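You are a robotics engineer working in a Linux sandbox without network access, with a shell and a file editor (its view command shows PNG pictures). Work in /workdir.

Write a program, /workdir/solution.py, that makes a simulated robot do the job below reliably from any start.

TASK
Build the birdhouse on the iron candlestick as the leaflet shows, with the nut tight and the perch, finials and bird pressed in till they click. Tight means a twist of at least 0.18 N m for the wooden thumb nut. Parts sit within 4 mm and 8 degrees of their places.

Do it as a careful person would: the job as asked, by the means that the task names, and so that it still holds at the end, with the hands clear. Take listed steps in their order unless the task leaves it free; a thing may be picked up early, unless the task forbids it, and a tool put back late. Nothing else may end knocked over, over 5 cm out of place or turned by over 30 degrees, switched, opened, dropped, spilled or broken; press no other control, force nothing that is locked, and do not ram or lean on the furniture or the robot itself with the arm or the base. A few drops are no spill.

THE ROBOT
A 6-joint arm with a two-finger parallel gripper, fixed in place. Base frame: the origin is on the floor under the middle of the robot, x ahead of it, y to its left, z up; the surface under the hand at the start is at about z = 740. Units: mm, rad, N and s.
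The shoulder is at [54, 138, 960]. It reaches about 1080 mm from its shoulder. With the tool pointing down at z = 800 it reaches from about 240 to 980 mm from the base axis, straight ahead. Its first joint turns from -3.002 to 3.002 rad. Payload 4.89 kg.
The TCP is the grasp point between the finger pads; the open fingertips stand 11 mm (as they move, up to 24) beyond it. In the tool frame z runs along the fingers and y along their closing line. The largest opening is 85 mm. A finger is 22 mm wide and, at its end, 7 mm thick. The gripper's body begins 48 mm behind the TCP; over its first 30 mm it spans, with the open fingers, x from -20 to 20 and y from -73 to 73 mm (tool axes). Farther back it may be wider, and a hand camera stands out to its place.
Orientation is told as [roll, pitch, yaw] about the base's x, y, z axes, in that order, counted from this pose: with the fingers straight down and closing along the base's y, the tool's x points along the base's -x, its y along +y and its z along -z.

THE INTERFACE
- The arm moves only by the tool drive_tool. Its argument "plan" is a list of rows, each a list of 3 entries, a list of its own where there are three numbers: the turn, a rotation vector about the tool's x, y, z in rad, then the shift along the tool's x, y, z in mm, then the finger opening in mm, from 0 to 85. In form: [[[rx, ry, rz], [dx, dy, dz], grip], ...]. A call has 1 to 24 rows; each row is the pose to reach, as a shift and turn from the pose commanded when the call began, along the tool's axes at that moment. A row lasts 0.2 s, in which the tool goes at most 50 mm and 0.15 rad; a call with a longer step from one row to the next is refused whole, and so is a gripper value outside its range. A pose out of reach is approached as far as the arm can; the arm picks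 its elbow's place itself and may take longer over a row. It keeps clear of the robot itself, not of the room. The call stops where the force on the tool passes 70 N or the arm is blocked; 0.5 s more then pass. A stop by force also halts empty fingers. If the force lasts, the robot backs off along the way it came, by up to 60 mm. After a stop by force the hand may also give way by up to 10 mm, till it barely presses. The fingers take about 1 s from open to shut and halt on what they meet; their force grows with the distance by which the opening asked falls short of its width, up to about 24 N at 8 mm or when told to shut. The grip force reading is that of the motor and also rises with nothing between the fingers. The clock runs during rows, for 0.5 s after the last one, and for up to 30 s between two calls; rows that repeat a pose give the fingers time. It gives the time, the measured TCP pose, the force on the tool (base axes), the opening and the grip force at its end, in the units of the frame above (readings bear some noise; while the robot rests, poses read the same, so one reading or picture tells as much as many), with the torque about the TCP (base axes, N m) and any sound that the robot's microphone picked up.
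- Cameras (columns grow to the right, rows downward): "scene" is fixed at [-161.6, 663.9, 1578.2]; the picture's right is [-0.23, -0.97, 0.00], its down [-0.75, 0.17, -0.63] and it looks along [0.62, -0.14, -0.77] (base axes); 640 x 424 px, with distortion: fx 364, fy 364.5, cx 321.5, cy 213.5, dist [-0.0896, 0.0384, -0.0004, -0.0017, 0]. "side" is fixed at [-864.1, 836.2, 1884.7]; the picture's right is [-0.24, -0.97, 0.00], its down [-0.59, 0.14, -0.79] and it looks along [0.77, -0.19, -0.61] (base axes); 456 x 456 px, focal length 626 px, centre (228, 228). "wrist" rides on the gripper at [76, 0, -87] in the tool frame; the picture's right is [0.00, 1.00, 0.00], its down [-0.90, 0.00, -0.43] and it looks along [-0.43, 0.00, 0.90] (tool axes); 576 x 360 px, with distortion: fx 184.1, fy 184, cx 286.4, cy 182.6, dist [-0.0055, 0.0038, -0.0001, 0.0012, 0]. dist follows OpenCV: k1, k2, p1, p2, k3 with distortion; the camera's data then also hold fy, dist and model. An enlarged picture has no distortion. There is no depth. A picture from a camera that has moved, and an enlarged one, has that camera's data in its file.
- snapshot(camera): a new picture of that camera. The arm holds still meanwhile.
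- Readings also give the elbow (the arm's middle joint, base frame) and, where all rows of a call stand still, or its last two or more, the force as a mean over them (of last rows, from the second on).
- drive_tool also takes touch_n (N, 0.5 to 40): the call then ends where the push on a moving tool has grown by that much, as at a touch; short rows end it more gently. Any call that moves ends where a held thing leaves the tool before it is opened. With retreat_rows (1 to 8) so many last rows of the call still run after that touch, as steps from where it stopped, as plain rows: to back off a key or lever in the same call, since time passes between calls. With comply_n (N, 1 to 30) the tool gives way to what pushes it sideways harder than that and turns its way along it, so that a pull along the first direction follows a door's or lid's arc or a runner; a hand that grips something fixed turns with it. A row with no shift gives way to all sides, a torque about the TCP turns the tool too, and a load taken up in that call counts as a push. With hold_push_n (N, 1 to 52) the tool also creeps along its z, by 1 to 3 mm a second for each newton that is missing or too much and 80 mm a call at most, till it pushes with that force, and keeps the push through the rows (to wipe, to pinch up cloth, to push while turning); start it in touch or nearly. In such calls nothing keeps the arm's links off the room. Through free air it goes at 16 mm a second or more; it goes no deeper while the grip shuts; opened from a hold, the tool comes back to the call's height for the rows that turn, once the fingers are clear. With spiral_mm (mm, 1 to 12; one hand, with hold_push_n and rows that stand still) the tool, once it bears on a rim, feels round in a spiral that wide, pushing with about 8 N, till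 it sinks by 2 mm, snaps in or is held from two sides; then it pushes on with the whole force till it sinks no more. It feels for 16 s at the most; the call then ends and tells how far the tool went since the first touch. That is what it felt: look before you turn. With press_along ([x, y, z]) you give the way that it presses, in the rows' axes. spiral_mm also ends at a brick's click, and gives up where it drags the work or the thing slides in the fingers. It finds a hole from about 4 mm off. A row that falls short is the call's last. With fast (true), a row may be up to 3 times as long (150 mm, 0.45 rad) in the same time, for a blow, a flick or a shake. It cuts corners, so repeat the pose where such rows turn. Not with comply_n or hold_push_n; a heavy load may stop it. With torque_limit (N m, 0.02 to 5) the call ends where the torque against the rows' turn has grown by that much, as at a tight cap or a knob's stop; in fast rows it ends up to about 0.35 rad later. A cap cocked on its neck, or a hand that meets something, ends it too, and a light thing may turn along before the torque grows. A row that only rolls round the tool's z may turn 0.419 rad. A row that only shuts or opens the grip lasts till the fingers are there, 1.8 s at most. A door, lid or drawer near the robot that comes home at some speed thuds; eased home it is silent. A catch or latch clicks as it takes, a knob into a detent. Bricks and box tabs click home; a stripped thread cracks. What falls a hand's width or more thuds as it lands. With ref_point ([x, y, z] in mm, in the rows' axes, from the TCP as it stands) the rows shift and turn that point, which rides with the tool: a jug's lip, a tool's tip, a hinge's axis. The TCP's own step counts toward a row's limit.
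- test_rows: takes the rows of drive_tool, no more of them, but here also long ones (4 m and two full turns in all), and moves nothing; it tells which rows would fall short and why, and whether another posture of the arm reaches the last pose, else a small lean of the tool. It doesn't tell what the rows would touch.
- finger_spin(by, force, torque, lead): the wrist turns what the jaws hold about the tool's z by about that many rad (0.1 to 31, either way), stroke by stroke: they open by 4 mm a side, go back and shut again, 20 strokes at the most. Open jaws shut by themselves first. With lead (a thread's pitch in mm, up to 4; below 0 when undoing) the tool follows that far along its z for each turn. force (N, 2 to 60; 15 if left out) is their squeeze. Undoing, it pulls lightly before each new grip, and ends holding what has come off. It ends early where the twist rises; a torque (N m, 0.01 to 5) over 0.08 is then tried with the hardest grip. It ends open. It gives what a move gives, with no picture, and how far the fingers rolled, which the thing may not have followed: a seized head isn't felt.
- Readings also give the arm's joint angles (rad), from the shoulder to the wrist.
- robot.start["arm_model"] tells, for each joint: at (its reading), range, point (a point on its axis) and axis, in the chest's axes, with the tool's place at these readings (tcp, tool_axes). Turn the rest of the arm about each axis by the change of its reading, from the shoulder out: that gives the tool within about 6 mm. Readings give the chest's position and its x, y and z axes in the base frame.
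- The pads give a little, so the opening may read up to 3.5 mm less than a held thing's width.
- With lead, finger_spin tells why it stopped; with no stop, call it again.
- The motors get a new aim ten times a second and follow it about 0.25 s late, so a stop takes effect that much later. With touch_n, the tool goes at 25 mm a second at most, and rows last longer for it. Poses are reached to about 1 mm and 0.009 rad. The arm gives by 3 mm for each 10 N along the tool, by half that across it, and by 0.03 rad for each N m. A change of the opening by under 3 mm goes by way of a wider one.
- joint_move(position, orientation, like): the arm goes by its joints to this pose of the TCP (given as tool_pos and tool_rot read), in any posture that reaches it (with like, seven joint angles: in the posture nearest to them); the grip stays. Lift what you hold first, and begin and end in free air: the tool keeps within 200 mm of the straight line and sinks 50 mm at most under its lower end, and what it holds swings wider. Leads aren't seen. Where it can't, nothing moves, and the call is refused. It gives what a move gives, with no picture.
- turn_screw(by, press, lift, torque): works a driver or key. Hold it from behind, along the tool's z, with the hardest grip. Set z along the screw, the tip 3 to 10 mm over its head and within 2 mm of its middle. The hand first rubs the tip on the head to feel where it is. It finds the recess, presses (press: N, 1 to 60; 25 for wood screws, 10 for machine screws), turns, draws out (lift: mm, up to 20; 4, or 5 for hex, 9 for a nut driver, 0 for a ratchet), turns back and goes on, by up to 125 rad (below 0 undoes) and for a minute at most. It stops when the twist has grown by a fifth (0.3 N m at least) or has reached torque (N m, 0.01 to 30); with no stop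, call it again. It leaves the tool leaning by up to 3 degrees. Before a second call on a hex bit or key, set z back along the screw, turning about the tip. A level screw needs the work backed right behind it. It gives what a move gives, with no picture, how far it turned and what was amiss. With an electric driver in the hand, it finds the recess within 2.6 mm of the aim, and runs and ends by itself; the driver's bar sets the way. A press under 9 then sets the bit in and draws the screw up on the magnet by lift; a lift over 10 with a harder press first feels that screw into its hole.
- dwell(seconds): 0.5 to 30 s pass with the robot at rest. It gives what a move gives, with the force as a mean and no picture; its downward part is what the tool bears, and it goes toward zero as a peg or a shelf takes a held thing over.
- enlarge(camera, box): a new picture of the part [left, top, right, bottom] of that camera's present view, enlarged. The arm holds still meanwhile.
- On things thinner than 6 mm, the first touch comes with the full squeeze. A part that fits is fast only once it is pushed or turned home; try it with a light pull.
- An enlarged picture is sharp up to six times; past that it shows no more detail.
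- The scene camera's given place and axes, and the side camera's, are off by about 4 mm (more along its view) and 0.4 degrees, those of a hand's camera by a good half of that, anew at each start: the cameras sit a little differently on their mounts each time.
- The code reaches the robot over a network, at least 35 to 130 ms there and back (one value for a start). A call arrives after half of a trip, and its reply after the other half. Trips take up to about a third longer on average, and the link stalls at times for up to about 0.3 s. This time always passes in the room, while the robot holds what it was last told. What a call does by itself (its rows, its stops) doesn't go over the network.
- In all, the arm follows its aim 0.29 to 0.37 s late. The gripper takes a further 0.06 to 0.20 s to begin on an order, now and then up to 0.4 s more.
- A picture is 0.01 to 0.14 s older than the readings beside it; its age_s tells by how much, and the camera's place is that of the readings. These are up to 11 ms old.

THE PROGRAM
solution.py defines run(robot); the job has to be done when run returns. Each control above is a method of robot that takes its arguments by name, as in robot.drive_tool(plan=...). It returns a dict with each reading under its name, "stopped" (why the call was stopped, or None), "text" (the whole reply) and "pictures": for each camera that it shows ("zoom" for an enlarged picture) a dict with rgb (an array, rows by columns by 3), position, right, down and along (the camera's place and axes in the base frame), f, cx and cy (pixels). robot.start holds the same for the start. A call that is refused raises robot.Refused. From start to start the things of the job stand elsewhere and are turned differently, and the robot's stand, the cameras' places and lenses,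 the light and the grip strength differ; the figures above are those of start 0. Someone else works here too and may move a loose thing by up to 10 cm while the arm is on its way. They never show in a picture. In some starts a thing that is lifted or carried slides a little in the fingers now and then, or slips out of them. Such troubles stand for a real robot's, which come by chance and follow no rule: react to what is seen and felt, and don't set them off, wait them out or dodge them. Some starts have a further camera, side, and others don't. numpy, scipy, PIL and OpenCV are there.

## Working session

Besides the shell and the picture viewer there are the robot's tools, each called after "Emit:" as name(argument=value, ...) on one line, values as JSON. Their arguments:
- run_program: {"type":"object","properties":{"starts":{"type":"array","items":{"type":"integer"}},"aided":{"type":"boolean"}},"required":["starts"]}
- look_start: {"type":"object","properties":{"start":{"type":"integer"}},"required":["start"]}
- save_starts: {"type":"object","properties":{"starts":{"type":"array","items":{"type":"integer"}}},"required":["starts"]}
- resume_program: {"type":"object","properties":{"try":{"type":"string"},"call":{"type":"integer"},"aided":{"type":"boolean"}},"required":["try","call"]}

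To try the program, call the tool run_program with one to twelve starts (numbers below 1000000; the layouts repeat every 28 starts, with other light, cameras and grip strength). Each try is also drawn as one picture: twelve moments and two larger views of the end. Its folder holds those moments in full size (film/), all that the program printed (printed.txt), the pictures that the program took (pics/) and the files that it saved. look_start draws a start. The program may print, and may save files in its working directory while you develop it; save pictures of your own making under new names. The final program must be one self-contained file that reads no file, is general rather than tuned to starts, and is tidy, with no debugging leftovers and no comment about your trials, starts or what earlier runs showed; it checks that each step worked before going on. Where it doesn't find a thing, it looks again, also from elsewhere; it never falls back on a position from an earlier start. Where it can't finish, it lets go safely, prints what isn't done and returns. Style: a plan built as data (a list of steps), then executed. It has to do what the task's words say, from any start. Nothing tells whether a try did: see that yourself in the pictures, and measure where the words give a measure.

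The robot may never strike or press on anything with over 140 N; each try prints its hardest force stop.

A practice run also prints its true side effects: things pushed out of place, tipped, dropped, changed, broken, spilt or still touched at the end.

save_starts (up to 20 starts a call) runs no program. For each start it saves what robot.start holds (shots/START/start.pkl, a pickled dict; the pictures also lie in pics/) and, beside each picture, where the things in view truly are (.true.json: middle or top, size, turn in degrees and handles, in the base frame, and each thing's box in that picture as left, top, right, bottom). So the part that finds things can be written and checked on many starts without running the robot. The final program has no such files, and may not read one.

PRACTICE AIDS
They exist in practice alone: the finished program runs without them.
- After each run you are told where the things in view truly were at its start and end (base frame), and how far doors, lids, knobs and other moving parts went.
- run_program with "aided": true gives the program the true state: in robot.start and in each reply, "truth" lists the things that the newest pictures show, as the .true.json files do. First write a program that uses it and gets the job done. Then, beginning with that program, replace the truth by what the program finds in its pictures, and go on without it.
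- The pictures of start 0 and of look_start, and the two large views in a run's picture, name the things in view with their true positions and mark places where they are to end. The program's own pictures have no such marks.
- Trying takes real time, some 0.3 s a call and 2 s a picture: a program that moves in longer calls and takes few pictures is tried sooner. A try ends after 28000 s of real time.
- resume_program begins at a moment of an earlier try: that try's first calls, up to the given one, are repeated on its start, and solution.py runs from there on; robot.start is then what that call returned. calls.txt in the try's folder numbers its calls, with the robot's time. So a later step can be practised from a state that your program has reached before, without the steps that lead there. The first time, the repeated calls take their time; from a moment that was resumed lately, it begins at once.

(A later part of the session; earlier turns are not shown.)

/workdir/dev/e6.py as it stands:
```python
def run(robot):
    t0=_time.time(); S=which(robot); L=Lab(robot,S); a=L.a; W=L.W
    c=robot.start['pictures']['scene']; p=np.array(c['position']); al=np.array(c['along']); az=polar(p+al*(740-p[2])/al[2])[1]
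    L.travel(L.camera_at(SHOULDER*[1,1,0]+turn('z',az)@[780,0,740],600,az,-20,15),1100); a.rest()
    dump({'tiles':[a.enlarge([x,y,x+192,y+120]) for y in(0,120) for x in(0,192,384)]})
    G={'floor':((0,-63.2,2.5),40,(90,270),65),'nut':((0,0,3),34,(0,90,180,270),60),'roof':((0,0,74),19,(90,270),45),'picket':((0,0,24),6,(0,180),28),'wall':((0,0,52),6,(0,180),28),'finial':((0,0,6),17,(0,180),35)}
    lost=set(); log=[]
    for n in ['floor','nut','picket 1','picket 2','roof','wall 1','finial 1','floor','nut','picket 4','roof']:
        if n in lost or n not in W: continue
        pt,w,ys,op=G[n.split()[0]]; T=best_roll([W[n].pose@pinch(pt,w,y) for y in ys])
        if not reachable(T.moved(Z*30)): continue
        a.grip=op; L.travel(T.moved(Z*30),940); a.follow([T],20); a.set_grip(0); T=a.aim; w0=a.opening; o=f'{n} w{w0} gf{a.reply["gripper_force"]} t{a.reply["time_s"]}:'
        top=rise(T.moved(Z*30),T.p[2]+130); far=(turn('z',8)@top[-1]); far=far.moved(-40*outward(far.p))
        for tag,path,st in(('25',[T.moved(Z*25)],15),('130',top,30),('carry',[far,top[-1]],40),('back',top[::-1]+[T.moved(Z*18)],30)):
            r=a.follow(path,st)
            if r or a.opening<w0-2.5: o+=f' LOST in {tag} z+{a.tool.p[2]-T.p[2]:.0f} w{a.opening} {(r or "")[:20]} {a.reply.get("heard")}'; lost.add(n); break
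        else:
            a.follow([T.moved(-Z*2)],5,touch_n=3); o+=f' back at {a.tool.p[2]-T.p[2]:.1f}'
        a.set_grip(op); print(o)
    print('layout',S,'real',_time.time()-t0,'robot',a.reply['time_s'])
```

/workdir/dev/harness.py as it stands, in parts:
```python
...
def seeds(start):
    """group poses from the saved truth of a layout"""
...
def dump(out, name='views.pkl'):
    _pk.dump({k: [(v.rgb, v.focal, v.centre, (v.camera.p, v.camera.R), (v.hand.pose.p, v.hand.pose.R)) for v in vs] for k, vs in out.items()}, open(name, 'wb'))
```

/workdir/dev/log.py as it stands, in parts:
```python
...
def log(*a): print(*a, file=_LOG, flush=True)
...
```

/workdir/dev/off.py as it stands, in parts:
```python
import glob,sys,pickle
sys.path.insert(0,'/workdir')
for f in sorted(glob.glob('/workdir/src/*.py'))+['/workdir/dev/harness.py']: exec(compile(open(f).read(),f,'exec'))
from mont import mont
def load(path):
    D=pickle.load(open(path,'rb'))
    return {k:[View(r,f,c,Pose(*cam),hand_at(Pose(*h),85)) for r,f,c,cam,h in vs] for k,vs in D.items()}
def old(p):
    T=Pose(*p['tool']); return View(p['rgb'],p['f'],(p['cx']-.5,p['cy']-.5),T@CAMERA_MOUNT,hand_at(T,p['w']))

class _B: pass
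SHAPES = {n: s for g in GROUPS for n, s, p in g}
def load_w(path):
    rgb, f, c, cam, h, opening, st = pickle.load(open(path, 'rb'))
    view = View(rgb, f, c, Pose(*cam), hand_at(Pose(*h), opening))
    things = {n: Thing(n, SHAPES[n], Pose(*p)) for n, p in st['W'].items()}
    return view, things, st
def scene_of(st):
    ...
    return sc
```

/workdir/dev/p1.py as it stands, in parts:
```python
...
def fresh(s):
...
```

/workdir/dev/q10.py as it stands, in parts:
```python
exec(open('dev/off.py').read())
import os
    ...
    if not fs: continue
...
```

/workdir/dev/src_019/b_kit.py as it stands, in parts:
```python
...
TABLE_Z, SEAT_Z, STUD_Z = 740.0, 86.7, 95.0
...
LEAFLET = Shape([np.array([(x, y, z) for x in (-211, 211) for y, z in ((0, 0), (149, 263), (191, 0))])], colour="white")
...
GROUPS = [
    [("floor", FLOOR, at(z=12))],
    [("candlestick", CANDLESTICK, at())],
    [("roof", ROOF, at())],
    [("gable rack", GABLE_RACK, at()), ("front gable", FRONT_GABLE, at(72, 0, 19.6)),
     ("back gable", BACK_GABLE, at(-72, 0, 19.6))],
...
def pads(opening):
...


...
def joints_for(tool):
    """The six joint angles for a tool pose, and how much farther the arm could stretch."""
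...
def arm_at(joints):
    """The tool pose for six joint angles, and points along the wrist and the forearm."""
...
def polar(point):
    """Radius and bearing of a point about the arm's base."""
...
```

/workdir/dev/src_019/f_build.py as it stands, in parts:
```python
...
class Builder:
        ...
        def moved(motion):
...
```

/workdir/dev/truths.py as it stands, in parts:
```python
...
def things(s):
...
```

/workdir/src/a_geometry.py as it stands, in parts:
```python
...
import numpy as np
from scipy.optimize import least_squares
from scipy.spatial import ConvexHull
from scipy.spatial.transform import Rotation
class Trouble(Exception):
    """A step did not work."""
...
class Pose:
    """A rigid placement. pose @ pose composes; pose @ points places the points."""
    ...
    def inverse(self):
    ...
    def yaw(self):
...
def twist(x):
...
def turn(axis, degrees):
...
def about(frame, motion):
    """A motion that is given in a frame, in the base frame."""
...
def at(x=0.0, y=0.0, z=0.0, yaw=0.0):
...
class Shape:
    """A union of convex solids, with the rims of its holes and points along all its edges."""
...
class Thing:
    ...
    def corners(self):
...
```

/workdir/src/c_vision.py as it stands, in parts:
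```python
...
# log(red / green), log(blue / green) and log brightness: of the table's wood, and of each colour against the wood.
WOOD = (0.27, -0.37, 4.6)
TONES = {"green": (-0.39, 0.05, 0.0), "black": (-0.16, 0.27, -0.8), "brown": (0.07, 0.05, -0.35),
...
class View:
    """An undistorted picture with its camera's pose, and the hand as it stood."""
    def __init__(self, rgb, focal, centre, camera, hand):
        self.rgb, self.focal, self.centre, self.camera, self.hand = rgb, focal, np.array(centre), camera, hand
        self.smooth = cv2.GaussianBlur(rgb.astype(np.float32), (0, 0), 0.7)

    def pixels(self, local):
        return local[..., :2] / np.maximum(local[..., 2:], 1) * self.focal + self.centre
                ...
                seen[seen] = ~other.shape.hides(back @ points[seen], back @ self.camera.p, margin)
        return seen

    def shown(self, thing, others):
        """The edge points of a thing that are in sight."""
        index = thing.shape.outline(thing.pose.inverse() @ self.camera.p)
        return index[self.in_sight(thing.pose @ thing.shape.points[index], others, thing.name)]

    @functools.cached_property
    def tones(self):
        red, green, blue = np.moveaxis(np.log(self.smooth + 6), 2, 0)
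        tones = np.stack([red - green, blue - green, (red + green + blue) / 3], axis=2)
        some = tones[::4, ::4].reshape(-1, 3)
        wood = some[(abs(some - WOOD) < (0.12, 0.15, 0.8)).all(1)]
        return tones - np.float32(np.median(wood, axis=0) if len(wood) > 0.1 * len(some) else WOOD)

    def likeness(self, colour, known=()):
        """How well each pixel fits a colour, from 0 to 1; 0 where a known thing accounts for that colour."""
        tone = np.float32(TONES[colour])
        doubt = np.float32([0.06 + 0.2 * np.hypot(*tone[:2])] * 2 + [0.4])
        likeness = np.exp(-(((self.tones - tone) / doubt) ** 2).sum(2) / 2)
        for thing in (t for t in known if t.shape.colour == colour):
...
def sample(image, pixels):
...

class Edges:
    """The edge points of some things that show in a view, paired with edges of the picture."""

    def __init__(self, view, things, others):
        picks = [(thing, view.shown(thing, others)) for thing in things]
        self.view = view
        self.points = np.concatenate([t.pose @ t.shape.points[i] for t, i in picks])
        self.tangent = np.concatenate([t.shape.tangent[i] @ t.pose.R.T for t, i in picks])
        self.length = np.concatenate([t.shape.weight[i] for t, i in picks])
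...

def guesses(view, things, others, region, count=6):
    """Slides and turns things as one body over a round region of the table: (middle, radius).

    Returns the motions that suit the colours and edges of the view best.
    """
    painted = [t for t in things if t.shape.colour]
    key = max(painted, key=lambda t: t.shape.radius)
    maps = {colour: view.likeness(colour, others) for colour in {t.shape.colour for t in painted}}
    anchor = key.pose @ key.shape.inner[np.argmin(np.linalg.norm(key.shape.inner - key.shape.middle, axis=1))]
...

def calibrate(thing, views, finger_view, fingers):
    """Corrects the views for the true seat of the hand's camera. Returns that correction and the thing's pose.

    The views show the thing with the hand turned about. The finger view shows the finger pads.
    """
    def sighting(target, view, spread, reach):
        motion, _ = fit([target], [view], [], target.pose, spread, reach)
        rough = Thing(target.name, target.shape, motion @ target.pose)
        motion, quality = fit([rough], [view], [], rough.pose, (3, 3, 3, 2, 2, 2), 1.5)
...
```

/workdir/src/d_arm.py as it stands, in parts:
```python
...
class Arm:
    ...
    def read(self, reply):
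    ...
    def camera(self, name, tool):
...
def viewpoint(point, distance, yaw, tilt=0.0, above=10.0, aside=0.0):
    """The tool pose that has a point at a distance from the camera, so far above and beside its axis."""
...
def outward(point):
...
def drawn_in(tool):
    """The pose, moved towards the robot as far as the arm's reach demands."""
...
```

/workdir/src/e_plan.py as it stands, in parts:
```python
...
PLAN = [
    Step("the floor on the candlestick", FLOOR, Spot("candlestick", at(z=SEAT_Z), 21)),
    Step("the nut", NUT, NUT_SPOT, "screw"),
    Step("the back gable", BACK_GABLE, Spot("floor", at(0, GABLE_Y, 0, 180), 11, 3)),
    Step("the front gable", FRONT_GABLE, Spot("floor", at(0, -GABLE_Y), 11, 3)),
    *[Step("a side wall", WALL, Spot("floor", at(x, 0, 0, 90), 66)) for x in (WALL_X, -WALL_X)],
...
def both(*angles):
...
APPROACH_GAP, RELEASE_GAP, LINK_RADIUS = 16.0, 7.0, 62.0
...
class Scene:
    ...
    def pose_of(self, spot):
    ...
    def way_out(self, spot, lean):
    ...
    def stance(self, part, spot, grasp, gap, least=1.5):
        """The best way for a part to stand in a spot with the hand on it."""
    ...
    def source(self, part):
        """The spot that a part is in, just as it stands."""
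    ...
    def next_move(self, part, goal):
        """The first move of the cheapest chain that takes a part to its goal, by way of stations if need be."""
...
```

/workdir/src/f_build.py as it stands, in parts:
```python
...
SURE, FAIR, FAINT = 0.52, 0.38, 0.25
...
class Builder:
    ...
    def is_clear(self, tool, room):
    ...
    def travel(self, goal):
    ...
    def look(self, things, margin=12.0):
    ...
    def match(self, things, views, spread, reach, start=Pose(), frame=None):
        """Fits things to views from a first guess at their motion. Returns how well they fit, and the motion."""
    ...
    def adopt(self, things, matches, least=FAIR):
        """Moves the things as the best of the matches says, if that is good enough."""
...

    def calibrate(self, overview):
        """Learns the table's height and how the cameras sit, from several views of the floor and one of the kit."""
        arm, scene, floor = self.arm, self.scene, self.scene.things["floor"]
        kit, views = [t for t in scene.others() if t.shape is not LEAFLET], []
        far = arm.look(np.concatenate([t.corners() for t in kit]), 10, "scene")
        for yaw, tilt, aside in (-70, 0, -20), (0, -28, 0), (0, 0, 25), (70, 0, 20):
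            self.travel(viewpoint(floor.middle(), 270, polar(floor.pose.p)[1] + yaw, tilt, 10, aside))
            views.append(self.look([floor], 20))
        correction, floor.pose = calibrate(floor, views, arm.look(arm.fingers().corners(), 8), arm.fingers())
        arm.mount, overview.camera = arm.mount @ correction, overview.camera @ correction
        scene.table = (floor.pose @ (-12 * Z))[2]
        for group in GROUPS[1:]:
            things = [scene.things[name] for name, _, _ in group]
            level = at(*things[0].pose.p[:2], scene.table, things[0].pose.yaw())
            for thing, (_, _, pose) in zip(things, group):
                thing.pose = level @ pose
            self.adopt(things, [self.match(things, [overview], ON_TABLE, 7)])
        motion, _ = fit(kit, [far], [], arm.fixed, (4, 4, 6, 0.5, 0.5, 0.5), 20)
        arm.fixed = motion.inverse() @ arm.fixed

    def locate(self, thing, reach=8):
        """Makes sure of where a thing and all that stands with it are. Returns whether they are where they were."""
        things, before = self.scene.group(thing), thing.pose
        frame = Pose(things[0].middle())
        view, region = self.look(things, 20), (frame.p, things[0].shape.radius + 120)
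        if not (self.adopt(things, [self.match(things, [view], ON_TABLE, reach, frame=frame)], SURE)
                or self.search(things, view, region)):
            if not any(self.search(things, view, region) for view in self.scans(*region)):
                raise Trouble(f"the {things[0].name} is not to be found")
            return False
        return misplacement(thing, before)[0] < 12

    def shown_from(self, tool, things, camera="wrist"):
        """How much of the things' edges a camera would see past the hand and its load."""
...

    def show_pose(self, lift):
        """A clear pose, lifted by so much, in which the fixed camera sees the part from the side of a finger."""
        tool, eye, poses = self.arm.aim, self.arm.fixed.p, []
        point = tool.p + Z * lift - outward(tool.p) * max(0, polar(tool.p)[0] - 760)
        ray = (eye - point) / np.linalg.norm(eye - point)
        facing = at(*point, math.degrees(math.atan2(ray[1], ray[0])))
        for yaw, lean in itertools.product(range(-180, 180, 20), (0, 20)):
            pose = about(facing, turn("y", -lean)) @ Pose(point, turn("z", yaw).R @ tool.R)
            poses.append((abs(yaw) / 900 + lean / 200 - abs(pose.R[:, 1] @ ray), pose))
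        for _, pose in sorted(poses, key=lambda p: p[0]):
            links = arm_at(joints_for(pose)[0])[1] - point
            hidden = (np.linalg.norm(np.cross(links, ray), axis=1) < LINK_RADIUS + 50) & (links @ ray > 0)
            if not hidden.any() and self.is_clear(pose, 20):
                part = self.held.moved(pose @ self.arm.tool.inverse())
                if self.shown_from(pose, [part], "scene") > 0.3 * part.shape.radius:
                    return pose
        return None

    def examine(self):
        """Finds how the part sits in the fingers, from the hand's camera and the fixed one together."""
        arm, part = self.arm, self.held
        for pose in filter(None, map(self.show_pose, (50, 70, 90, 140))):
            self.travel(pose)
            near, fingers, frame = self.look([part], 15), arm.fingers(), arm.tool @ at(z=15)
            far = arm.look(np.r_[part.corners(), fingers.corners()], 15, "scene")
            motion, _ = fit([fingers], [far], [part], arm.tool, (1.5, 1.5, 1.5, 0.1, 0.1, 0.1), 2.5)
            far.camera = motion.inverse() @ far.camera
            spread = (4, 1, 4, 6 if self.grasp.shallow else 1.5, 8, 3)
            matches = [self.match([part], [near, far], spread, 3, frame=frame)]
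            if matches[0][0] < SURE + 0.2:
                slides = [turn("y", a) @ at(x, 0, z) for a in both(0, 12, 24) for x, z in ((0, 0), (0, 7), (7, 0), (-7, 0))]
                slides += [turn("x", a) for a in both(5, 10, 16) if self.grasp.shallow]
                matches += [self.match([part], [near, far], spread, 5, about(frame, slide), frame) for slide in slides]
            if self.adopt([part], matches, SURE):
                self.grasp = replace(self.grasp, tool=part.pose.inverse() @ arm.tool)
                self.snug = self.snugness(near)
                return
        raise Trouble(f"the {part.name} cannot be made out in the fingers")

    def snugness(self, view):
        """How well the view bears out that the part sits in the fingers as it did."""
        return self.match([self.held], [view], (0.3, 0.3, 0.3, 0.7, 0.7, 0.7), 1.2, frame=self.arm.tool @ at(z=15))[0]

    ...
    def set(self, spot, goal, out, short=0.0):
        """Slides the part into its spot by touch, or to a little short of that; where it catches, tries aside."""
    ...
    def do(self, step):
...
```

```bash
cd /workdir && cp -r src dev/src_022 && python3 - <<'E'
import re
p='src/c_vision.py'; s=open(p).read()
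a=s.index('class Edges:'); b=s.index('def guesses(')
new='''class Slack:
    """A small motion that is sought. The spread is the doubt about it, along and about the axes of a frame."""

    def __init__(self, spread):
        self.pose, self.stiffness = Pose(), np.r_[spread[:3], np.radians(spread[3:])] ** -2.0


class Edges:
    """The edge points of some things that show in a view, paired with edges of the picture.

    The things move by each of the slacks in turn: {slack: the frame that it is given in}.
    """

    def __init__(self, view, things, others, slacks):
        picks = [(thing, view.shown(thing, [*others, *things])) for thing in things]
        self.view, self.slacks = view, slacks
        self.points = np.concatenate([t.pose @ t.shape.points[i] for t, i in picks])
        self.tangent = np.concatenate([t.shape.tangent[i] @ t.pose.R.T for t, i in picks])
        self.length = np.concatenate([t.shape.weight[i] for t, i in picks])

    def to_camera(self):
        motion = self.view.camera.inverse()
        for slack, frame in reversed(self.slacks.items()):
            motion = motion @ about(frame, slack.pose)
        return motion

    def pair(self, reach):
        """Finds the likeliest edge of the picture across each point, within about reach."""
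        view, to_camera = self.view, self.to_camera()
        local = to_camera @ self.points
        pixels, self.scale = view.pixels(local), view.focal / local[:, 2]
        along = view.pixels(local + self.tangent @ to_camera.R.T) - pixels
        size = np.linalg.norm(along, axis=1) + 1e-9
        along /= size[:, None]
        self.normal = along[:, ::-1] * [-1, 1]
        self.expected = self.length * np.minimum(1, size / self.scale)
        span = int(max(3, reach * np.median(self.scale))) + 2
        steps = np.arange(-span, span + 1)
        grid = pixels[:, None] + steps[None, :, None] * self.normal[:, None]
        profile = sum(sample(view.smooth, grid + k * along[:, None]) for k in (-2, 0, 2)) / 3
        slope = np.linalg.norm(profile[:, 2:] - profile[:, :-2], axis=2)
        before, middle, after = slope[:, :-2], slope[:, 1:-1], slope[:, 2:]
        strength = middle * ((middle >= before) & (middle > after))
        offset = steps[2:-2] + np.clip((before - after) / np.minimum(before - 2 * middle + after, -1e-6), -1, 1) / 2
        merit = strength ** 2.5 / (strength ** 2 + 64) * np.exp(-2 * (offset / span) ** 2)
        best = np.arange(len(merit)), merit.argmax(1)
        self.found = pixels + offset[best][:, None] * self.normal
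        self.weight = self.expected * strength[best] ** 2 / (strength[best] ** 2 + 25)

    def misfit(self):
        """How far each point lies from its edge in pixels, and how that changes with the slacks."""
        local = self.to_camera() @ self.points
        error = ((self.view.pixels(local) - self.found) * self.normal).sum(1)
        pull = np.c_[self.normal, -(self.normal * local[:, :2]).sum(1) / local[:, 2]] * self.scale[:, None]
        frames = [frame.inverse() @ self.view.camera for frame in self.slacks.values()]
        return error, np.hstack([np.c_[pull @ f.R.T, np.cross(f @ local, pull @ f.R.T)] for f in frames])

    def borne_out(self):
        """The share of the edges that the picture confirms, the rarer direction counting as much as the other."""
        near = abs(self.misfit()[0]) < np.maximum(1, 0.5 * self.scale)
        found, expected = (np.linalg.det(self.normal.T * w @ self.normal) for w in (self.weight * near, self.expected))
        return math.sqrt(max(0, found) / (expected + 1e-6))


def adjust(sights, reach):
    """Takes up the slacks of some edges till they lie on those of the pictures. Returns the share borne out."""
    sights = [edges for edges in sights if len(edges.points) > 5]
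    if not sights:
        return 0.0
    slacks = list(dict.fromkeys(slack for edges in sights for slack in edges.slacks))
    columns = [np.concatenate([6 * slacks.index(slack) + np.arange(6) for slack in e.slacks]) for e in sights]
    stiffness = np.concatenate([slack.stiffness for slack in slacks])
    x = np.zeros(len(stiffness))
    for width in [*np.geomspace(reach, 0.7, 3 + round(2.5 * math.log(reach / 0.7))), 0.7]:
        for edges in sights:
            edges.pair(width)
        for _ in range(3):
            matrix, vector = np.diag(stiffness), -stiffness * x
            for edges, index in zip(sights, columns):
                error, jacobian = edges.misfit()
                soft = np.maximum(0.6, width * edges.scale / 4)
                weighted = jacobian.T * (edges.weight / (1 + (error / soft) ** 2) ** 2 / (2 * soft) ** 2)
                matrix[np.ix_(index, index)] += weighted @ jacobian
                vector[index] -= weighted @ error
            x += np.linalg.solve(matrix, vector)
            for slack, taken in zip(slacks, x.reshape(-1, 6)):
                slack.pose = twist(taken)
    return np.average([edges.borne_out() for edges in sights], weights=[len(edges.points) for edges in sights])


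ON_TABLE = (20, 20, 0.3, 0.1, 0.1, 10)
ROUGHLY_ON_TABLE = (20, 20, 3, 0.5, 0.5, 10)


def fit(things, views, others, frame, spread, reach):
    """Moves things as one body till their edges lie on those in the views. Returns the motion and how well they do."""
    slack = Slack(spread)
    quality = adjust([Edges(view, things, others, {slack: frame}) for view in views], reach)
    return about(frame, slack.pose), quality


'''
s=s[:a]+new+s[b:]
a=s.index('def calibrate(')
s=s[:a]+'''def calibrate(groups, views, finger_view, fingers, far, reach):
    """Makes the things on the table, the views of the hand's camera and the far view of the fixed one agree.

    Corrects them all, and returns the correction to the seat of the hand's camera.
    """
    mount, fixed, table = Slack((3, 3, 3, 0.3, 0.3, 0.3)), Slack((4, 4, 6, 0.5, 0.5, 0.5)), Slack((0.01, 0.01, 3) + (0.001,) * 3)
    cameras = {view: {mount: view.camera, Slack((0.2,) * 3 + (0.03,) * 3): view.camera} for view in (*views, finger_view)}
    cameras[far] = {fixed: far.camera}
    places = [{Slack((10, 10, 0.1, 0.05, 0.05, 3)): group[0].pose, table: Pose()} for group in groups]
    kit = [thing for group in groups for thing in group]
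    adjust([Edges(finger_view, [fingers], [], cameras[finger_view]),
            *[Edges(view, group, kit, place | cameras[view]) for view in (*views, far)
              for group, place in zip(groups, places)]], reach)
    for group, place in zip(groups, places):
        for thing, (slack, frame) in itertools.product(group, place.items()):
            thing.pose = about(frame, slack.pose) @ thing.pose
    for view in cameras:
        view.camera = view.camera @ (fixed if view is far else mount).pose.inverse()
    return mount.pose.inverse()


'''
s=s.replace('''        some = tones[::4, ::4].reshape(-1, 3)
        wood = some[(abs(some - WOOD) < (0.12, 0.15, 0.8)).all(1)]
        return tones - np.float32(np.median(wood, axis=0) if len(wood) > 0.1 * len(some) else WOOD)
''','''        some = tones[::4, ::4]
        wooden = (abs(some - WOOD) < (0.15, 0.2, 0.8)).all(2)
        off_middle = np.linalg.norm(np.argwhere(wooden) - np.array(wooden.shape) / 2, axis=1)
        wood = some[wooden][np.argsort(off_middle)[:wooden.size // 8]]
        return tones - np.float32(np.median(wood, axis=0) if len(wood) > wooden.size // 12 else WOOD)
''')
s=s.replace('WOOD = (0.27, -0.37, 4.6)','WOOD = (0.27, -0.39, 4.6)')
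open(p,'w').write(s)
p='src/a_geometry.py'; s=open(p).read()
s=s.replace("from scipy.optimize import least_squares\n","")
open(p,'w').write(s)
E
cat > dev/q11.py <<'E'
exec(open('dev/off.py').read())
import json,time
def caldata(run):
    fs=sorted(glob.glob(f'runs/{run}/w*.pkl'))
    V=[load_w(f) for f in fs[:5]]
    T=V[1][1]; views=[v for v,_,_ in V]
    zs=sorted(glob.glob(f'runs/{run}/pics/*_zoom.json'))
    i=[k for k,z in enumerate(zs) if abs(json.load(open(z))['f']-views[4].focal)<.01][0]
    j=json.load(open(zs[i+1])); rgb=cv2.imread(zs[i+1][:-4]+'png')[...,::-1].copy()
    fv=View(rgb,j['f'],(j['cx']-.5,j['cy']-.5),views[4].camera,views[4].hand)
    op=pickle.load(open(fs[4],'rb'))[5]
    fingers=Thing('fingers',Shape(pads(op)),views[4].hand.pose)
    ss=sorted(glob.glob(f'runs/{run}/s0*.pkl'))
    far=load_w(ss[0])[0] if ss else View(np.zeros((9,9,3),np.uint8),1,(0,0),Pose(),views[0].hand)
    return T,views,fv,fingers,far
if __name__=='__main__':
  for run in sys.argv[1:]:
    S=seeds(int(run.split('start')[1])); T,views,fv,fingers,far=caldata(run); far0=far.camera
    groups=[[T[n] for n,_,_ in g] for g in GROUPS if g[0][0]!='leaflet']
    for g,G in zip(groups,[g for g in GROUPS if g[0][0]!='leaflet']):
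        level=at(*g[0].pose.p[:2],740,g[0].pose.yaw())
        for t,(_,_,p) in zip(g,G): t.pose=level@p
    m=Pose(); t0=time.time()
    for reach in 14,4,2:
        m=m@calibrate(groups,views,fv,fingers,far,reach)
        print(run,reach,m,'far',far0.inverse()@far.camera,'table %.1f'%T['roof'].pose.p[2],'%.0fs'%(time.time()-t0))
        if reach<5: print('     ',' '.join(f"{n[:6]} {(T[n].middle()-S[n].middle())[:2].round(1)}" for n in ('floor','candlestick','nut','roof','gable rack','wall rack','picket rack','tray') if n in S))
    pickle.dump(((m.p,m.R),(far.camera.p,far.camera.R)),open(f'runs/{run}/recal.pkl','wb'))
E
timeout 550 python3 -u dev/q11.py 022_start5 022_start6 022_start3 019_start8 019_start5 019_start1 019_start2; python3 dev/q10.py | cut -c1-80
```

```text
022_start5 14 <[ 0.33  1.03 -3.16] [ 0.24 -0.03 -0.05]> far <[0.42 0.15 4.02] [-0.06 -0.26 -0.31]> table 740.3 1s
022_start5 4 <[ 0.32  1.05 -3.17] [ 0.25 -0.03 -0.05]> far <[0.65 0.21 4.18] [-0.05 -0.27 -0.31]> table 740.3 2s
      floor [-0.2 -0.2] candle [ 0.3 -0. ] nut [-0.  -0.3] roof [-0.5  0. ] gable  [-0.4 -0.1] wall r [-0.4 -1.1] picket [ 0.  -0.2] tray [-0.7  0.6]
022_start5 2 <[ 0.32  1.05 -3.16] [ 0.25 -0.03 -0.05]> far <[0.72 0.18 4.18] [-0.05 -0.27 -0.31]> table 740.3 2s
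      floor [-0.2 -0.2] candle [ 0.3 -0.1] nut [-0.1 -0.3] roof [-0.5  0. ] gable  [-0.4 -0.1] wall r [-0.4 -1. ] picket [ 0.  -0.2] tray [-0.7  0.6]
022_start6 14 <[ 0.33  1.   -3.58] [-0.13  0.04  0.02]> far <[-4.2   2.39 -0.18] [ 0.27  0.05 -0.28]> table 739.7 1s
022_start6 4 <[ 0.33  1.   -3.59] [-0.13  0.04  0.03]> far <[-4.81  2.76 -0.08] [ 0.29  0.08 -0.29]> table 739.8 1s
      floor [-0.2  0.1] candle [ 0.7 -0.2] nut [-0.4  0.1] roof [ 0.5 -0.1] gable  [ 0.2 -0.1] wall r [-0.2 -0.5] picket [ 0.2 -0.6] tray [ 0.1 -0.4]
022_start6 2 <[ 0.32  1.   -3.59] [-0.13  0.04  0.04]> far <[-4.95  2.82 -0.03] [ 0.29  0.09 -0.29]> table 739.8 2s
      floor [-0.2  0.1] candle [ 0.7 -0.2] nut [-0.4  0.1] roof [ 0.5 -0.1] gable  [ 0.3 -0.1] wall r [-0.2 -0.6] picket [ 0.2 -0.6] tray [ 0.1 -0.4]
022_start3 14 <[ 0.56  2.58 -1.59] [-0.14 -0.02 -0.24]> far <[-1.08  0.24 -2.52] [ 0.14  0.32 -0.11]> table 740.1 1s
022_start3 4 <[ 0.53  2.59 -1.6 ] [-0.14 -0.01 -0.24]> far <[-1.19  0.28 -2.58] [ 0.14  0.32 -0.12]> table 740.1 1s
      floor [-0.1 -0.5] candle [0.2 0.8] nut [0.3 0.5] roof [ 0.5 -0.2] gable  [-0.1  0.6] wall r [ 0.5 -0.1] picket [ 0.4 -0.3] tray [-0.8  0.6]
022_start3 2 <[ 0.52  2.6  -1.59] [-0.14 -0.01 -0.24]> far <[-1.21  0.3  -2.58] [ 0.14  0.32 -0.12]> table 740.1 2s
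      floor [-0.1 -0.5] candle [0.2 0.7] nut [0.3 0.5] roof [ 0.4 -0.2] gable  [-0.1  0.6] wall r [ 0.5 -0.1] picket [ 0.4 -0.3] tray [-0.8  0.6]
019_start8 14 <[-1.31  0.79  0.05] [ 0.08 -0.11  0.02]> far <[0. 0. 0.] [0. 0. 0.]> table 740.0 1s
019_start8 4 <[-1.31  0.81  0.05] [ 0.09 -0.11  0.03]> far <[0. 0. 0.] [0. 0. 0.]> table 740.1 1s
      floor [-0.2 -0.3] candle [0.5 0.4] nut [ 0.6 -0.4] roof [1.3 0.3] gable  [-0.6  0.4] wall r [0.7 0.6] picket [1.  0.2] tray [-0.4 -0.2]
019_start8 2 <[-1.32  0.82  0.04] [ 0.09 -0.1   0.03]> far <[0. 0. 0.] [0. 0. 0.]> table 740.0 2s
      floor [-0.2 -0.3] candle [0.5 0.5] nut [ 0.6 -0.4] roof [1.3 0.3] gable  [-0.6  0.4] wall r [0.8 0.7] picket [1.1 0.2] tray [-0.4 -0.2]
019_start5 14 <[ 0.14  0.8  -3.08] [ 0.18 -0.01 -0.09]> far <[0. 0. 0.] [0. 0. 0.]> table 740.1 1s
019_start5 4 <[ 0.14  0.81 -3.09] [ 0.19 -0.01 -0.09]> far <[0. 0. 0.] [0. 0. 0.]> table 740.1 1s
      floor [-0.  -0.3] candle [ 0.5 -0.1] nut [ 0.2 -0.5] roof [-0.2 -0. ] gable  [-0.4 -0.1] wall r [-0.4 -0.9] picket [ 0.5 -0.4] tray [-0.7  0.3]
019_start5 2 <[ 0.13  0.82 -3.08] [ 0.19 -0.01 -0.08]> far <[0. 0. 0.] [0. 0. 0.]> table 740.1 2s
      floor [-0.  -0.3] candle [ 0.5 -0.1] nut [ 0.1 -0.5] roof [-0.2 -0. ] gable  [-0.4 -0.1] wall r [-0.4 -0.9] picket [ 0.5 -0.4] tray [-0.7  0.3]
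019_start1 14 <[ 1.37  1.14 -2.09] [-0.2  -0.12  0.12]> far <[0. 0. 0.] [0. 0. 0.]> table 740.0 1s
019_start1 4 <[ 1.35  1.14 -2.13] [-0.2  -0.12  0.12]> far <[0. 0. 0.] [0. 0. 0.]> table 740.0 1s
      floor [ 0.3 -0.1] candle [ 1.1 -0.7] nut [ 0.1 -0.6] roof [ 0.2 -0.1] gable  [0.4 0.1] wall r [-0.1 -1. ] picket [ 0.  -0.7] tray [0.1 0.3]
019_start1 2 <[ 1.35  1.14 -2.13] [-0.2  -0.12  0.12]> far <[0. 0. 0.] [0. 0. 0.]> table 740.0 1s
      floor [ 0.3 -0.1] candle [ 1.1 -0.7] nut [ 0.1 -0.6] roof [ 0.2 -0. ] gable  [0.4 0.2] wall r [-0.1 -1. ] picket [ 0.1 -0.7] tray [0.1 0.3]
019_start2 14 <[-0.19  0.07  0.36] [ 0.16  0.06 -0.09]> far <[0. 0. 0.] [0. 0. 0.]> table 740.1 1s
019_start2 4 <[-0.18  0.09  0.37] [ 0.16  0.06 -0.09]> far <[0. 0. 0.] [0. 0. 0.]> table 740.1 1s
      floor [-0.1  0.2] candle [ 0.7 -0.1] nut [0.3 0. ] roof [-0.1  0.1] gable  [ 0.5 -0. ] wall r [-0.2 -0.5] picket [ 0.6 -0.4] tray [-0.6  0.2]
019_start2 2 <[-0.18  0.09  0.37] [ 0.16  0.06 -0.09]> far <[0. 0. 0.] [0. 0. 0.]> table 740.1 2s
      floor [-0.1  0.2] candle [ 0.6 -0.1] nut [0.3 0. ] roof [-0.1  0.1] gable  [ 0.5 -0. ] wall r [-0.2 -0.5] picket [ 0.6 -0.4] tray [-0.6  0.1]
018_start1 ref [ 0.26 -0.37  4.73] true [ 0.26 -0.38  4.73] sd [0.02 0.03 0.12] 
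018_start2 ref [ 0.29 -0.4   4.63] true [ 0.29 -0.41  4.51] sd [0.03 0.04 0.14] 
018_start3 ref [ 0.26 -0.38  4.85] true [ 0.26 -0.38  4.86] sd [0.02 0.03 0.12] 
019_start1 ref [ 0.26 -0.37  4.73] true [ 0.26 -0.38  4.73] sd [0.02 0.03 0.12] 
019_start2 ref [ 0.29 -0.41  4.62] true [ 0.29 -0.41  4.52] sd [0.03 0.04 0.13] 
019_start3 ref [ 0.26 -0.38  4.85] true [ 0.26 -0.38  4.85] sd [0.02 0.03 0.12] 
019_start5 ref [ 0.26 -0.38  4.69] true [ 0.27 -0.4   4.38] sd [0.03 0.04 0.26] 
019_start6 ref [ 0.27 -0.38  4.55] true [ 0.28 -0.4   4.38] sd [0.02 0.03 0.16] 
019_start7 ref [ 0.3  -0.43  4.61] true [ 0.33 -0.46  4.52] sd [0.04 0.04 0.13] 
019_start8 ref [ 0.2  -0.32  4.78] true [ 0.2  -0.33  4.59] sd [0.02 0.03 0.26] 
019_start9 ref [ 0.26 -0.41  4.9 ] true [ 0.27 -0.41  4.86] sd [0.02 0.03 0.22] 
022_start3 ref [ 0.26 -0.38  4.85] true [ 0.26 -0.38  4.85] sd [0.02 0.03 0.12] 
022_start5 ref [ 0.26 -0.38  4.69] true [ 0.27 -0.39  4.39] sd [0.03 0.03 0.25] 
022_start6 ref [ 0.27 -0.38  4.55] true [ 0.28 -0.4   4.39] sd [0.02 0.03 0.17] 
022_start7 ref [ 0.3  -0.43  4.61] true [ 0.33 -0.46  4.52] sd [0.04 0.04 0.13] 
```

```bash
cd /workdir && cat dev/p1.py; for s in 0 1 2 3 4 5 6 7 8 9 10 11 12 13; do python3 -c "
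import json,math,numpy as np;j=json.load(open('shots/$s/pics/000_scene.json'));p=j['position'];a=j['along'];t=(740-p[2])/a[2];q=np.array(p)+t*np.array(a)
print($s,p,'down %.0f'%math.degrees(math.asin(-a[2])),'f',j['f'],'dist %.0f'%t,'aim r %.0f b %.0f'%(math.hypot(q[0]-60,q[1]),math.degrees(math.atan2(q[1],q[0]-60))),'cam r %.0f b %.0f'%(math.hypot(p[0]-60,p[1]),math.degrees(math.atan2(p[1],p[0]-60))))"; done; grep -n "made out\|PICK" runs/022_start3/log.txt runs/022_start6/log.txt
```

```text
exec(open('/workdir/dev/off.py').read())
def desc(m):
    g=m.grasp; z=g.tool.R[:,2]; y=g.tool.R[:,1]
    return '%.1f off%.0f lean%.0f w%.0f play%.0f'%(m.cost,math.degrees(math.acos(-z[2])),math.degrees(math.asin(y[2])),g.width,m.stance.lean.angle())
def fresh(s):
    S=Scene(740.4); S.things=seeds(s); Builder.face_robot(None,S.things['candlestick'])
    S.area = np.array([t.middle()[:2] for t in S.things.values() if t.name not in HOMES and t.name != 'leaflet']); return S
def chain(S, t, st, out, always=False):
    for k in range(6):
        try: m=S.next_move(t,st.spot)
        except Trouble: out.append(t.name+' NONE'); break
        if always or m.cost>3 or m.spot is not st.spot: out.append(f'{t.name}{"" if m.spot is st.spot else " via "+(m.spot.base or str(m.spot.pose.R[2].round(1)))}: '+desc(m))
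        t.pose=S.pose_of(m.spot); S.spots[t.name]=m.spot
        if m.spot is st.spot: break
    t.pose=S.pose_of(st.spot); S.spots[t.name]=st.spot
if __name__ == '__main__':
  for name, sh in SHAPES.items():
    if sh in GRASPS and name[-1] not in '23456': print(name, len(GRASPS[sh]), len(grasps_of(sh)), [tuple(r.R[2].round(1).tolist()) for r in rests(sh)])
  for s in map(int,sys.argv[1:]):
    S=fresh(s); done=set(); out=[]; t0=_time.time()
    for st in PLAN:
        t=min([t for t in S.things.values() if t.shape is st.shape and t.name not in done],key=lambda t:polar(t.pose.p)[0])
        chain(S, t, st, out); done.add(t.name)
    print(s,'t%.0f'%(_time.time()-t0),' | '.join(out),flush=True)
0 [-161.6, 663.9, 1578.2] down 51 f 364.0 dist 1082 aim r 676 b 49 cam r 700 b 108
1 [-45.5, 486.4, 1683.4] down 55 f 448.2 dist 1158 aim r 762 b 42 cam r 498 b 102
2 [576.6, -187.1, 1578.8] down 50 f 448.2 dist 1092 aim r 723 b 45 cam r 549 b -20
3 [562.1, -10.5, 1642.6] down 57 f 445.6 dist 1076 aim r 750 b 50 cam r 502 b -1
4 [796.1, -127.3, 1509.5] down 45 f 464.5 dist 1094 aim r 747 b 53 cam r 747 b -10
5 [718.3, -530.2, 1567.5] down 32 f 517.6 dist 1564 aim r 844 b 65 cam r 845 b -39
6 [771.7, 18.6, 1685.5] down 62 f 454.9 dist 1074 aim r 731 b 43 cam r 712 b 1
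7 [-617.6, 888.6, 1615.6] down 35 f 517.6 dist 1543 aim r 818 b 47 cam r 1117 b 127
8 [-138.0, 617.4, 1571.1] down 49 f 409.8 dist 1097 aim r 777 b 48 cam r 648 b 108
9 [-341.8, 716.0, 1365.9] down 34 f 461.0 dist 1133 aim r 820 b 49 cam r 821 b 119
10 [819.3, -157.7, 1438.8] down 42 f 425.1 dist 1052 aim r 748 b 50 cam r 776 b -12
11 [-179.6, 539.7, 1644.5] down 51 f 455.6 dist 1159 aim r 779 b 52 cam r 590 b 114
12 [-480.1, 782.8, 1791.9] down 44 f 517.6 dist 1507 aim r 674 b 43 cam r 951 b 125
13 [600.5, -466.7, 1803.6] down 44 f 517.6 dist 1534 aim r 813 b 52 cam r 714 b -41
runs/022_start3/log.txt:29:PICK picket 1 -> picket rack cost 0.9 off 0 lean -0 w6 play 0 real 96
runs/022_start3/log.txt:40:  !! examine Trouble the picket 1 cannot be made out in the fingers
runs/022_start3/log.txt:51:PICK perch -> tray cost 1.3 off 30 lean 0 w16 play 0 real 141
runs/022_start3/log.txt:72:PICK wall 1 -> wall rack cost 0.9 off 0 lean 0 w6 play 0 real 178
runs/022_start3/log.txt:83:  !! examine Trouble the wall 1 cannot be made out in the fingers
runs/022_start3/log.txt:94:PICK finial 1 -> tray cost 0.1 off 0 lean -0 w17 play 0 real 213
runs/022_start3/log.txt:112:PICK picket 4 -> picket rack cost 0.9 off 0 lean -0 w6 play 0 real 243
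runs/022_start3/log.txt:121:  !! examine Trouble the picket 4 cannot be made out in the fingers
runs/022_start3/log.txt:132:PICK bird -> tray cost 0.1 off 0 lean 0 w23 play 0 real 283
runs/022_start3/log.txt:142:  !! examine Trouble the bird cannot be made out in the fingers
runs/022_start3/log.txt:155:PICK back gable -> gable rack cost 6.1 off 15 lean 15 w13 play 0 real 320
runs/022_start3/log.txt:182:PICK nut -> None cost 2.0 off 0 lean -0 w34 play 0 real 378
runs/022_start3/log.txt:191:  !! examine Trouble the nut cannot be made out in the fingers
runs/022_start6/log.txt:29:PICK picket 1 -> picket rack cost 0.8 off 0 lean 0 w6 play 0 real 96
runs/022_start6/log.txt:39:  !! examine Trouble the picket 1 cannot be made out in the fingers
runs/022_start6/log.txt:50:PICK perch -> tray cost 1.2 off 30 lean -0 w16 play 0 real 140
runs/022_start6/log.txt:93:PICK wall 1 -> wall rack cost 0.9 off 0 lean 0 w6 play 0 real 222
runs/022_start6/log.txt:102:  !! examine Trouble the wall 1 cannot be made out in the fingers
runs/022_start6/log.txt:113:PICK finial 1 -> tray cost 0.1 off 0 lean -0 w17 play 0 real 258
runs/022_start6/log.txt:137:PICK picket 4 -> picket rack cost 0.8 off 0 lean 0 w6 play 0 real 302
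runs/022_start6/log.txt:148:  !! examine Trouble the picket 4 cannot be made out in the fingers
runs/022_start6/log.txt:159:PICK bird -> tray cost 0.1 off 0 lean -0 w23 play 0 real 341
runs/022_start6/log.txt:215:PICK back gable -> gable rack cost 3.4 off 45 lean -0 w12 play 0 real 433
runs/022_start6/log.txt:245:PICK nut -> None cost 2.0 off 0 lean 0 w34 play 0 real 484
runs/022_start6/log.txt:254:  !! examine Trouble the nut cannot be made out in the fingers
```

```bash
cd /workdir && python3 - <<'E'
p='src/c_vision.py'; s=open(p).read()
s=s.replace('''        self.smooth = cv2.GaussianBlur(rgb.astype(np.float32), (0, 0), 0.7)

''','''
    @functools.cached_property
    def smooth(self):
        return cv2.GaussianBlur(self.rgb.astype(np.float32), (0, 0), 0.7)

''')
s=s.replace('''    mount, fixed, table = Slack((3, 3, 3, 0.3, 0.3, 0.3)), Slack((4, 4, 6, 0.5, 0.5, 0.5)), Slack((0.01, 0.01, 3) + (0.001,) * 3)
    cameras = {view: {mount: view.camera, Slack((0.2,) * 3 + (0.03,) * 3): view.camera} for view in (*views, finger_view)}
    cameras[far] = {fixed: far.camera}
''','''    mount, fixed = Slack((3, 3, 3, 0.3, 0.3, 0.3)), Slack((4, 4, 6, 0.5, 0.5, 0.5))
    table = Slack((0.01, 0.01, 3, 0.001, 0.001, 0.001))
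    cameras = {view: {mount: view.camera, Slack((0.2, 0.2, 0.2, 0.03, 0.03, 0.03)): view.camera}
               for view in (*views, finger_view)} | {far: {fixed: far.camera}}
''')
open(p,'w').write(s)

p='src/f_build.py'; s=open(p).read()
a=s.index('    def calibrate(self, overview):'); b=s.index('    def locate(')
s=s[:a]+'''    def calibrate(self, overview):
        """Learns the table's height and how the cameras sit, from views of the kit with the hand turned about."""
        arm, scene, floor = self.arm, self.scene, self.scene.things["floor"]
        groups = [[scene.things[name] for name, _, _ in group] for group in GROUPS if group[0][1] is not LEAFLET]
        far = arm.look(np.concatenate([thing.corners() for group in groups for thing in group]), 10, "scene")
        views = [overview]
        for yaw, tilt, aside in (-70, 0, -20), (0, -28, 0), (0, 0, 25), (70, 0, 20):
            self.travel(viewpoint(floor.middle(), 270, polar(floor.pose.p)[1] + yaw, tilt, 10, aside))
            views.append(self.look([floor], 30))
            if self.match([floor], views[-1:], (10, 10, 5, 0.6, 0.6, 3), 14)[0] < FAIR:
                raise Trouble("the floor has been moved")
        finger_view = arm.look(arm.fingers().corners(), 8)
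        for name, _, _ in (group[0] for group in GROUPS):
            self.level(scene.things[name])
        for reach in 14, 4:
            arm.mount = arm.mount @ calibrate(groups, views, finger_view, arm.fingers(), far, reach)
        arm.fixed, scene.table = far.camera, scene.things["candlestick"].pose.p[2]

'''+s[b:]
s=s.replace('''        for name, _, _ in (group[0] for group in GROUPS):
            self.level(scene.things[name])
''','''        for group in GROUPS:
            carrier = scene.things[group[0][0]].pose
            for name, _, pose in group:
                scene.things[name].pose = at(*carrier.p[:2], TABLE_Z, carrier.yaw()) @ pose
''')
a=s.index('    def show_pose(self, lift):'); b=s.index('    def snugness(')
s=s[:a]+'''    def show_pose(self, lift):
        """A clear pose, lifted by so much, in which the fixed camera sees the part from the side of a finger."""
        tool, eye, poses = self.arm.aim, self.arm.fixed.p, []
        point = tool.p + Z * lift - outward(tool.p) * max(0, polar(tool.p)[0] - 760)
        ray = (eye - point) / np.linalg.norm(eye - point)
        facing = at(*point, math.degrees(math.atan2(ray[1], ray[0])))
        for yaw, lean in itertools.product(range(-180, 180, 20), (0, 15, 30, 45)):
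            pose = about(facing, turn("y", -lean)) @ Pose(point, turn("z", yaw).R @ tool.R)
            poses.append((abs(yaw) / 900 + lean / 60 - min(0.7, abs(pose.R[:, 1] @ ray)) * 2, pose))
        for _, pose in sorted(poses, key=lambda p: p[0]):
            links = arm_at(joints_for(pose)[0])[1] - point
            hidden = (np.linalg.norm(np.cross(links, ray), axis=1) < LINK_RADIUS + 30) & (links @ ray > 0)
            if not hidden.any() and self.is_clear(pose, 18):
                part = self.held.moved(pose @ self.arm.tool.inverse())
                if self.shown_from(pose, [part], "scene") > 8 + 0.4 * part.shape.radius:
                    return pose
        return None

    def examine(self):
        """Finds how the part sits in the fingers, from the hand's camera and the fixed one together."""
        arm, part = self.arm, self.held
        for pose in filter(None, map(self.show_pose, (40, 60, 90, 140))):
            self.travel(pose)
            near, frame = self.look([part], 15), arm.tool @ at(z=15)
            far = arm.look(part.corners(), 15, "scene")
            spread = (4, 1, 4, 6 if self.grasp.shallow else 1.5, 8, 3)
            matches = [self.match([part], [near, far], spread, 3, frame=frame)]
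            if matches[0][0] < SURE + 0.2:
                slides = [turn("y", a) @ at(x, 0, z) for a in both(0, 12, 24) for x, z in ((0, 0), (0, 7), (7, 0), (-7, 0))]
                slides += [turn("x", a) for a in both(5, 10, 16) if self.grasp.shallow]
                matches += [self.match([part], [near, far], spread, 5, about(frame, slide), frame) for slide in slides]
            if self.adopt([part], matches, SURE):
                self.grasp = replace(self.grasp, tool=part.pose.inverse() @ arm.tool)
                self.snug = self.snugness(near)
                return
        raise Trouble(f"the {part.name} cannot be made out in the fingers")

'''+s[b:]
open(p,'w').write(s)
E
cat > dev/p2.py <<'E'
exec(open('/workdir/dev/p1.py').read().split("if __name__")[0])
class R: pass
def builder(s):
    r=R(); r.start=pickle.load(open(f'/workdir/shots/{s}/start.pkl','rb')); b=Builder(r); b.scene=fresh(s); return b
if __name__ == '__main__':
  for s in map(int,sys.argv[1:]):
    b=builder(s); S=b.scene; done=set(); out=[]; t0=_time.time(); arm=b.arm
    for st in PLAN:
        c=[t for t in S.things.values() if t.shape is st.shape and t.name not in done]
        if not c: continue
        t=min(c,key=lambda t:polar(t.pose.p)[0]); done.add(t.name)
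        m=S.next_move(t,st.spot)
        if m and t.name not in('picket 2','picket 3','picket 4','picket 5'):
            b.held=t; b.grasp=replace(m.grasp,tool=m.stance.same@m.grasp.tool); arm.opening=m.grasp.width; arm.grip=0
            src=S.source(t); tool=(t.pose@b.grasp.tool).moved(Z*(src.depth+12))
            hov=None
            if m.spot is st.spot:
                sn=S.stance(t,st.spot,b.grasp,RELEASE_GAP,.3); hov=(S.pose_of(st.spot)@sn.lean@sn.same@b.grasp.tool).moved(S.way_out(st.spot,sn.lean)*(st.spot.depth+14))
            o=t.name[:2]+t.name[-1]
            for P in (tool,hov):
                if P is None: continue
                arm.aim=arm.tool=drawn_in(P); t.pose=arm.tool@b.grasp.tool.inverse()
                for lift in (40,60,90,140):
                    p=b.show_pose(lift)
                    if p: break
                if p:
                    ray=arm.fixed.p-p.p; ray/=np.linalg.norm(ray)
                    o+=' %d/%.0f/%.1f/%.0f'%(lift,math.degrees(math.acos(-p.R[2,2])),abs(p.R[:,1]@ray),b.shown_from(p,[t.moved(p@arm.tool.inverse())],'scene'))
                else: o+=' NONE'
            out.append(o)
        b.held=None; t.pose=S.pose_of(st.spot); S.spots[t.name]=st.spot
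    print(s,'t%.0f'%(_time.time()-t0),' | '.join(out),flush=True)
E
(timeout 500 python3 -u dev/p2.py 3 6 1 0 5 > /tmp/a.txt 2>&1 &  timeout 500 python3 -u dev/p2.py 2 7 8 11 4 > /tmp/b.txt 2>&1; wait); cat /tmp/a.txt /tmp/b.txt
```

```text
3 t7 flr 40/30/0.4/641 40/30/0.8/632 | nut 40/45/0.9/25 40/30/0.7/28 | bae 40/15/0.9/592 40/30/1.0/604 | fre 90/37/0.8/345 40/25/0.6/610 | wa2 NONE 40/30/0.7/153 | wa1 NONE NONE | peh 40/30/0.7/51 40/76/0.7/45 | pi1 40/51/0.7/39 40/35/0.7/30 | pi6 60/55/0.7/42 40/41/0.8/42 | rof 40/45/0.8/520 NONE | fi1 40/15/0.7/40 NONE | fi2 40/16/0.8/23 40/22/0.8/21 | bid 40/15/0.8/61 NONE
6 t7 flr 40/30/0.9/591 40/15/0.7/575 | nut 40/30/0.7/21 40/30/0.8/25 | bae 40/25/0.7/587 40/25/0.7/589 | fre 90/32/0.7/617 40/32/0.7/624 | wa1 90/45/0.9/159 40/15/0.8/155 | wa2 60/45/0.9/159 40/45/1.0/161 | peh 40/30/0.7/38 40/76/0.9/73 | pi1 40/56/0.9/37 40/35/0.6/31 | pi6 NONE 40/45/0.8/40 | rof 40/45/0.9/511 60/15/0.8/496 | fi1 40/15/0.8/20 40/15/0.7/28 | fi2 40/15/0.8/20 40/15/0.8/21 | bid 40/15/0.8/54 40/15/0.8/69
Traceback (most recent call last):
  File "/workdir/dev/p2.py", line 28, in <module>
    o+=' %d/%.0f/%.1f/%.0f'%(lift,math.degrees(math.acos(-p.R[2,2])),abs(p.R[:,1]@ray),b.shown_from(p,[t.moved(p@arm.tool.inverse())],'scene'))
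                                               ~~~~~~~~~^^^^^^^^^^^
ValueError: math domain error
Traceback (most recent call last):
  File "/workdir/dev/p2.py", line 28, in <module>
    o+=' %d/%.0f/%.1f/%.0f'%(lift,math.degrees(math.acos(-p.R[2,2])),abs(p.R[:,1]@ray),b.shown_from(p,[t.moved(p@arm.tool.inverse())],'scene'))
                                               ~~~~~~~~~^^^^^^^^^^^
ValueError: math domain error
```

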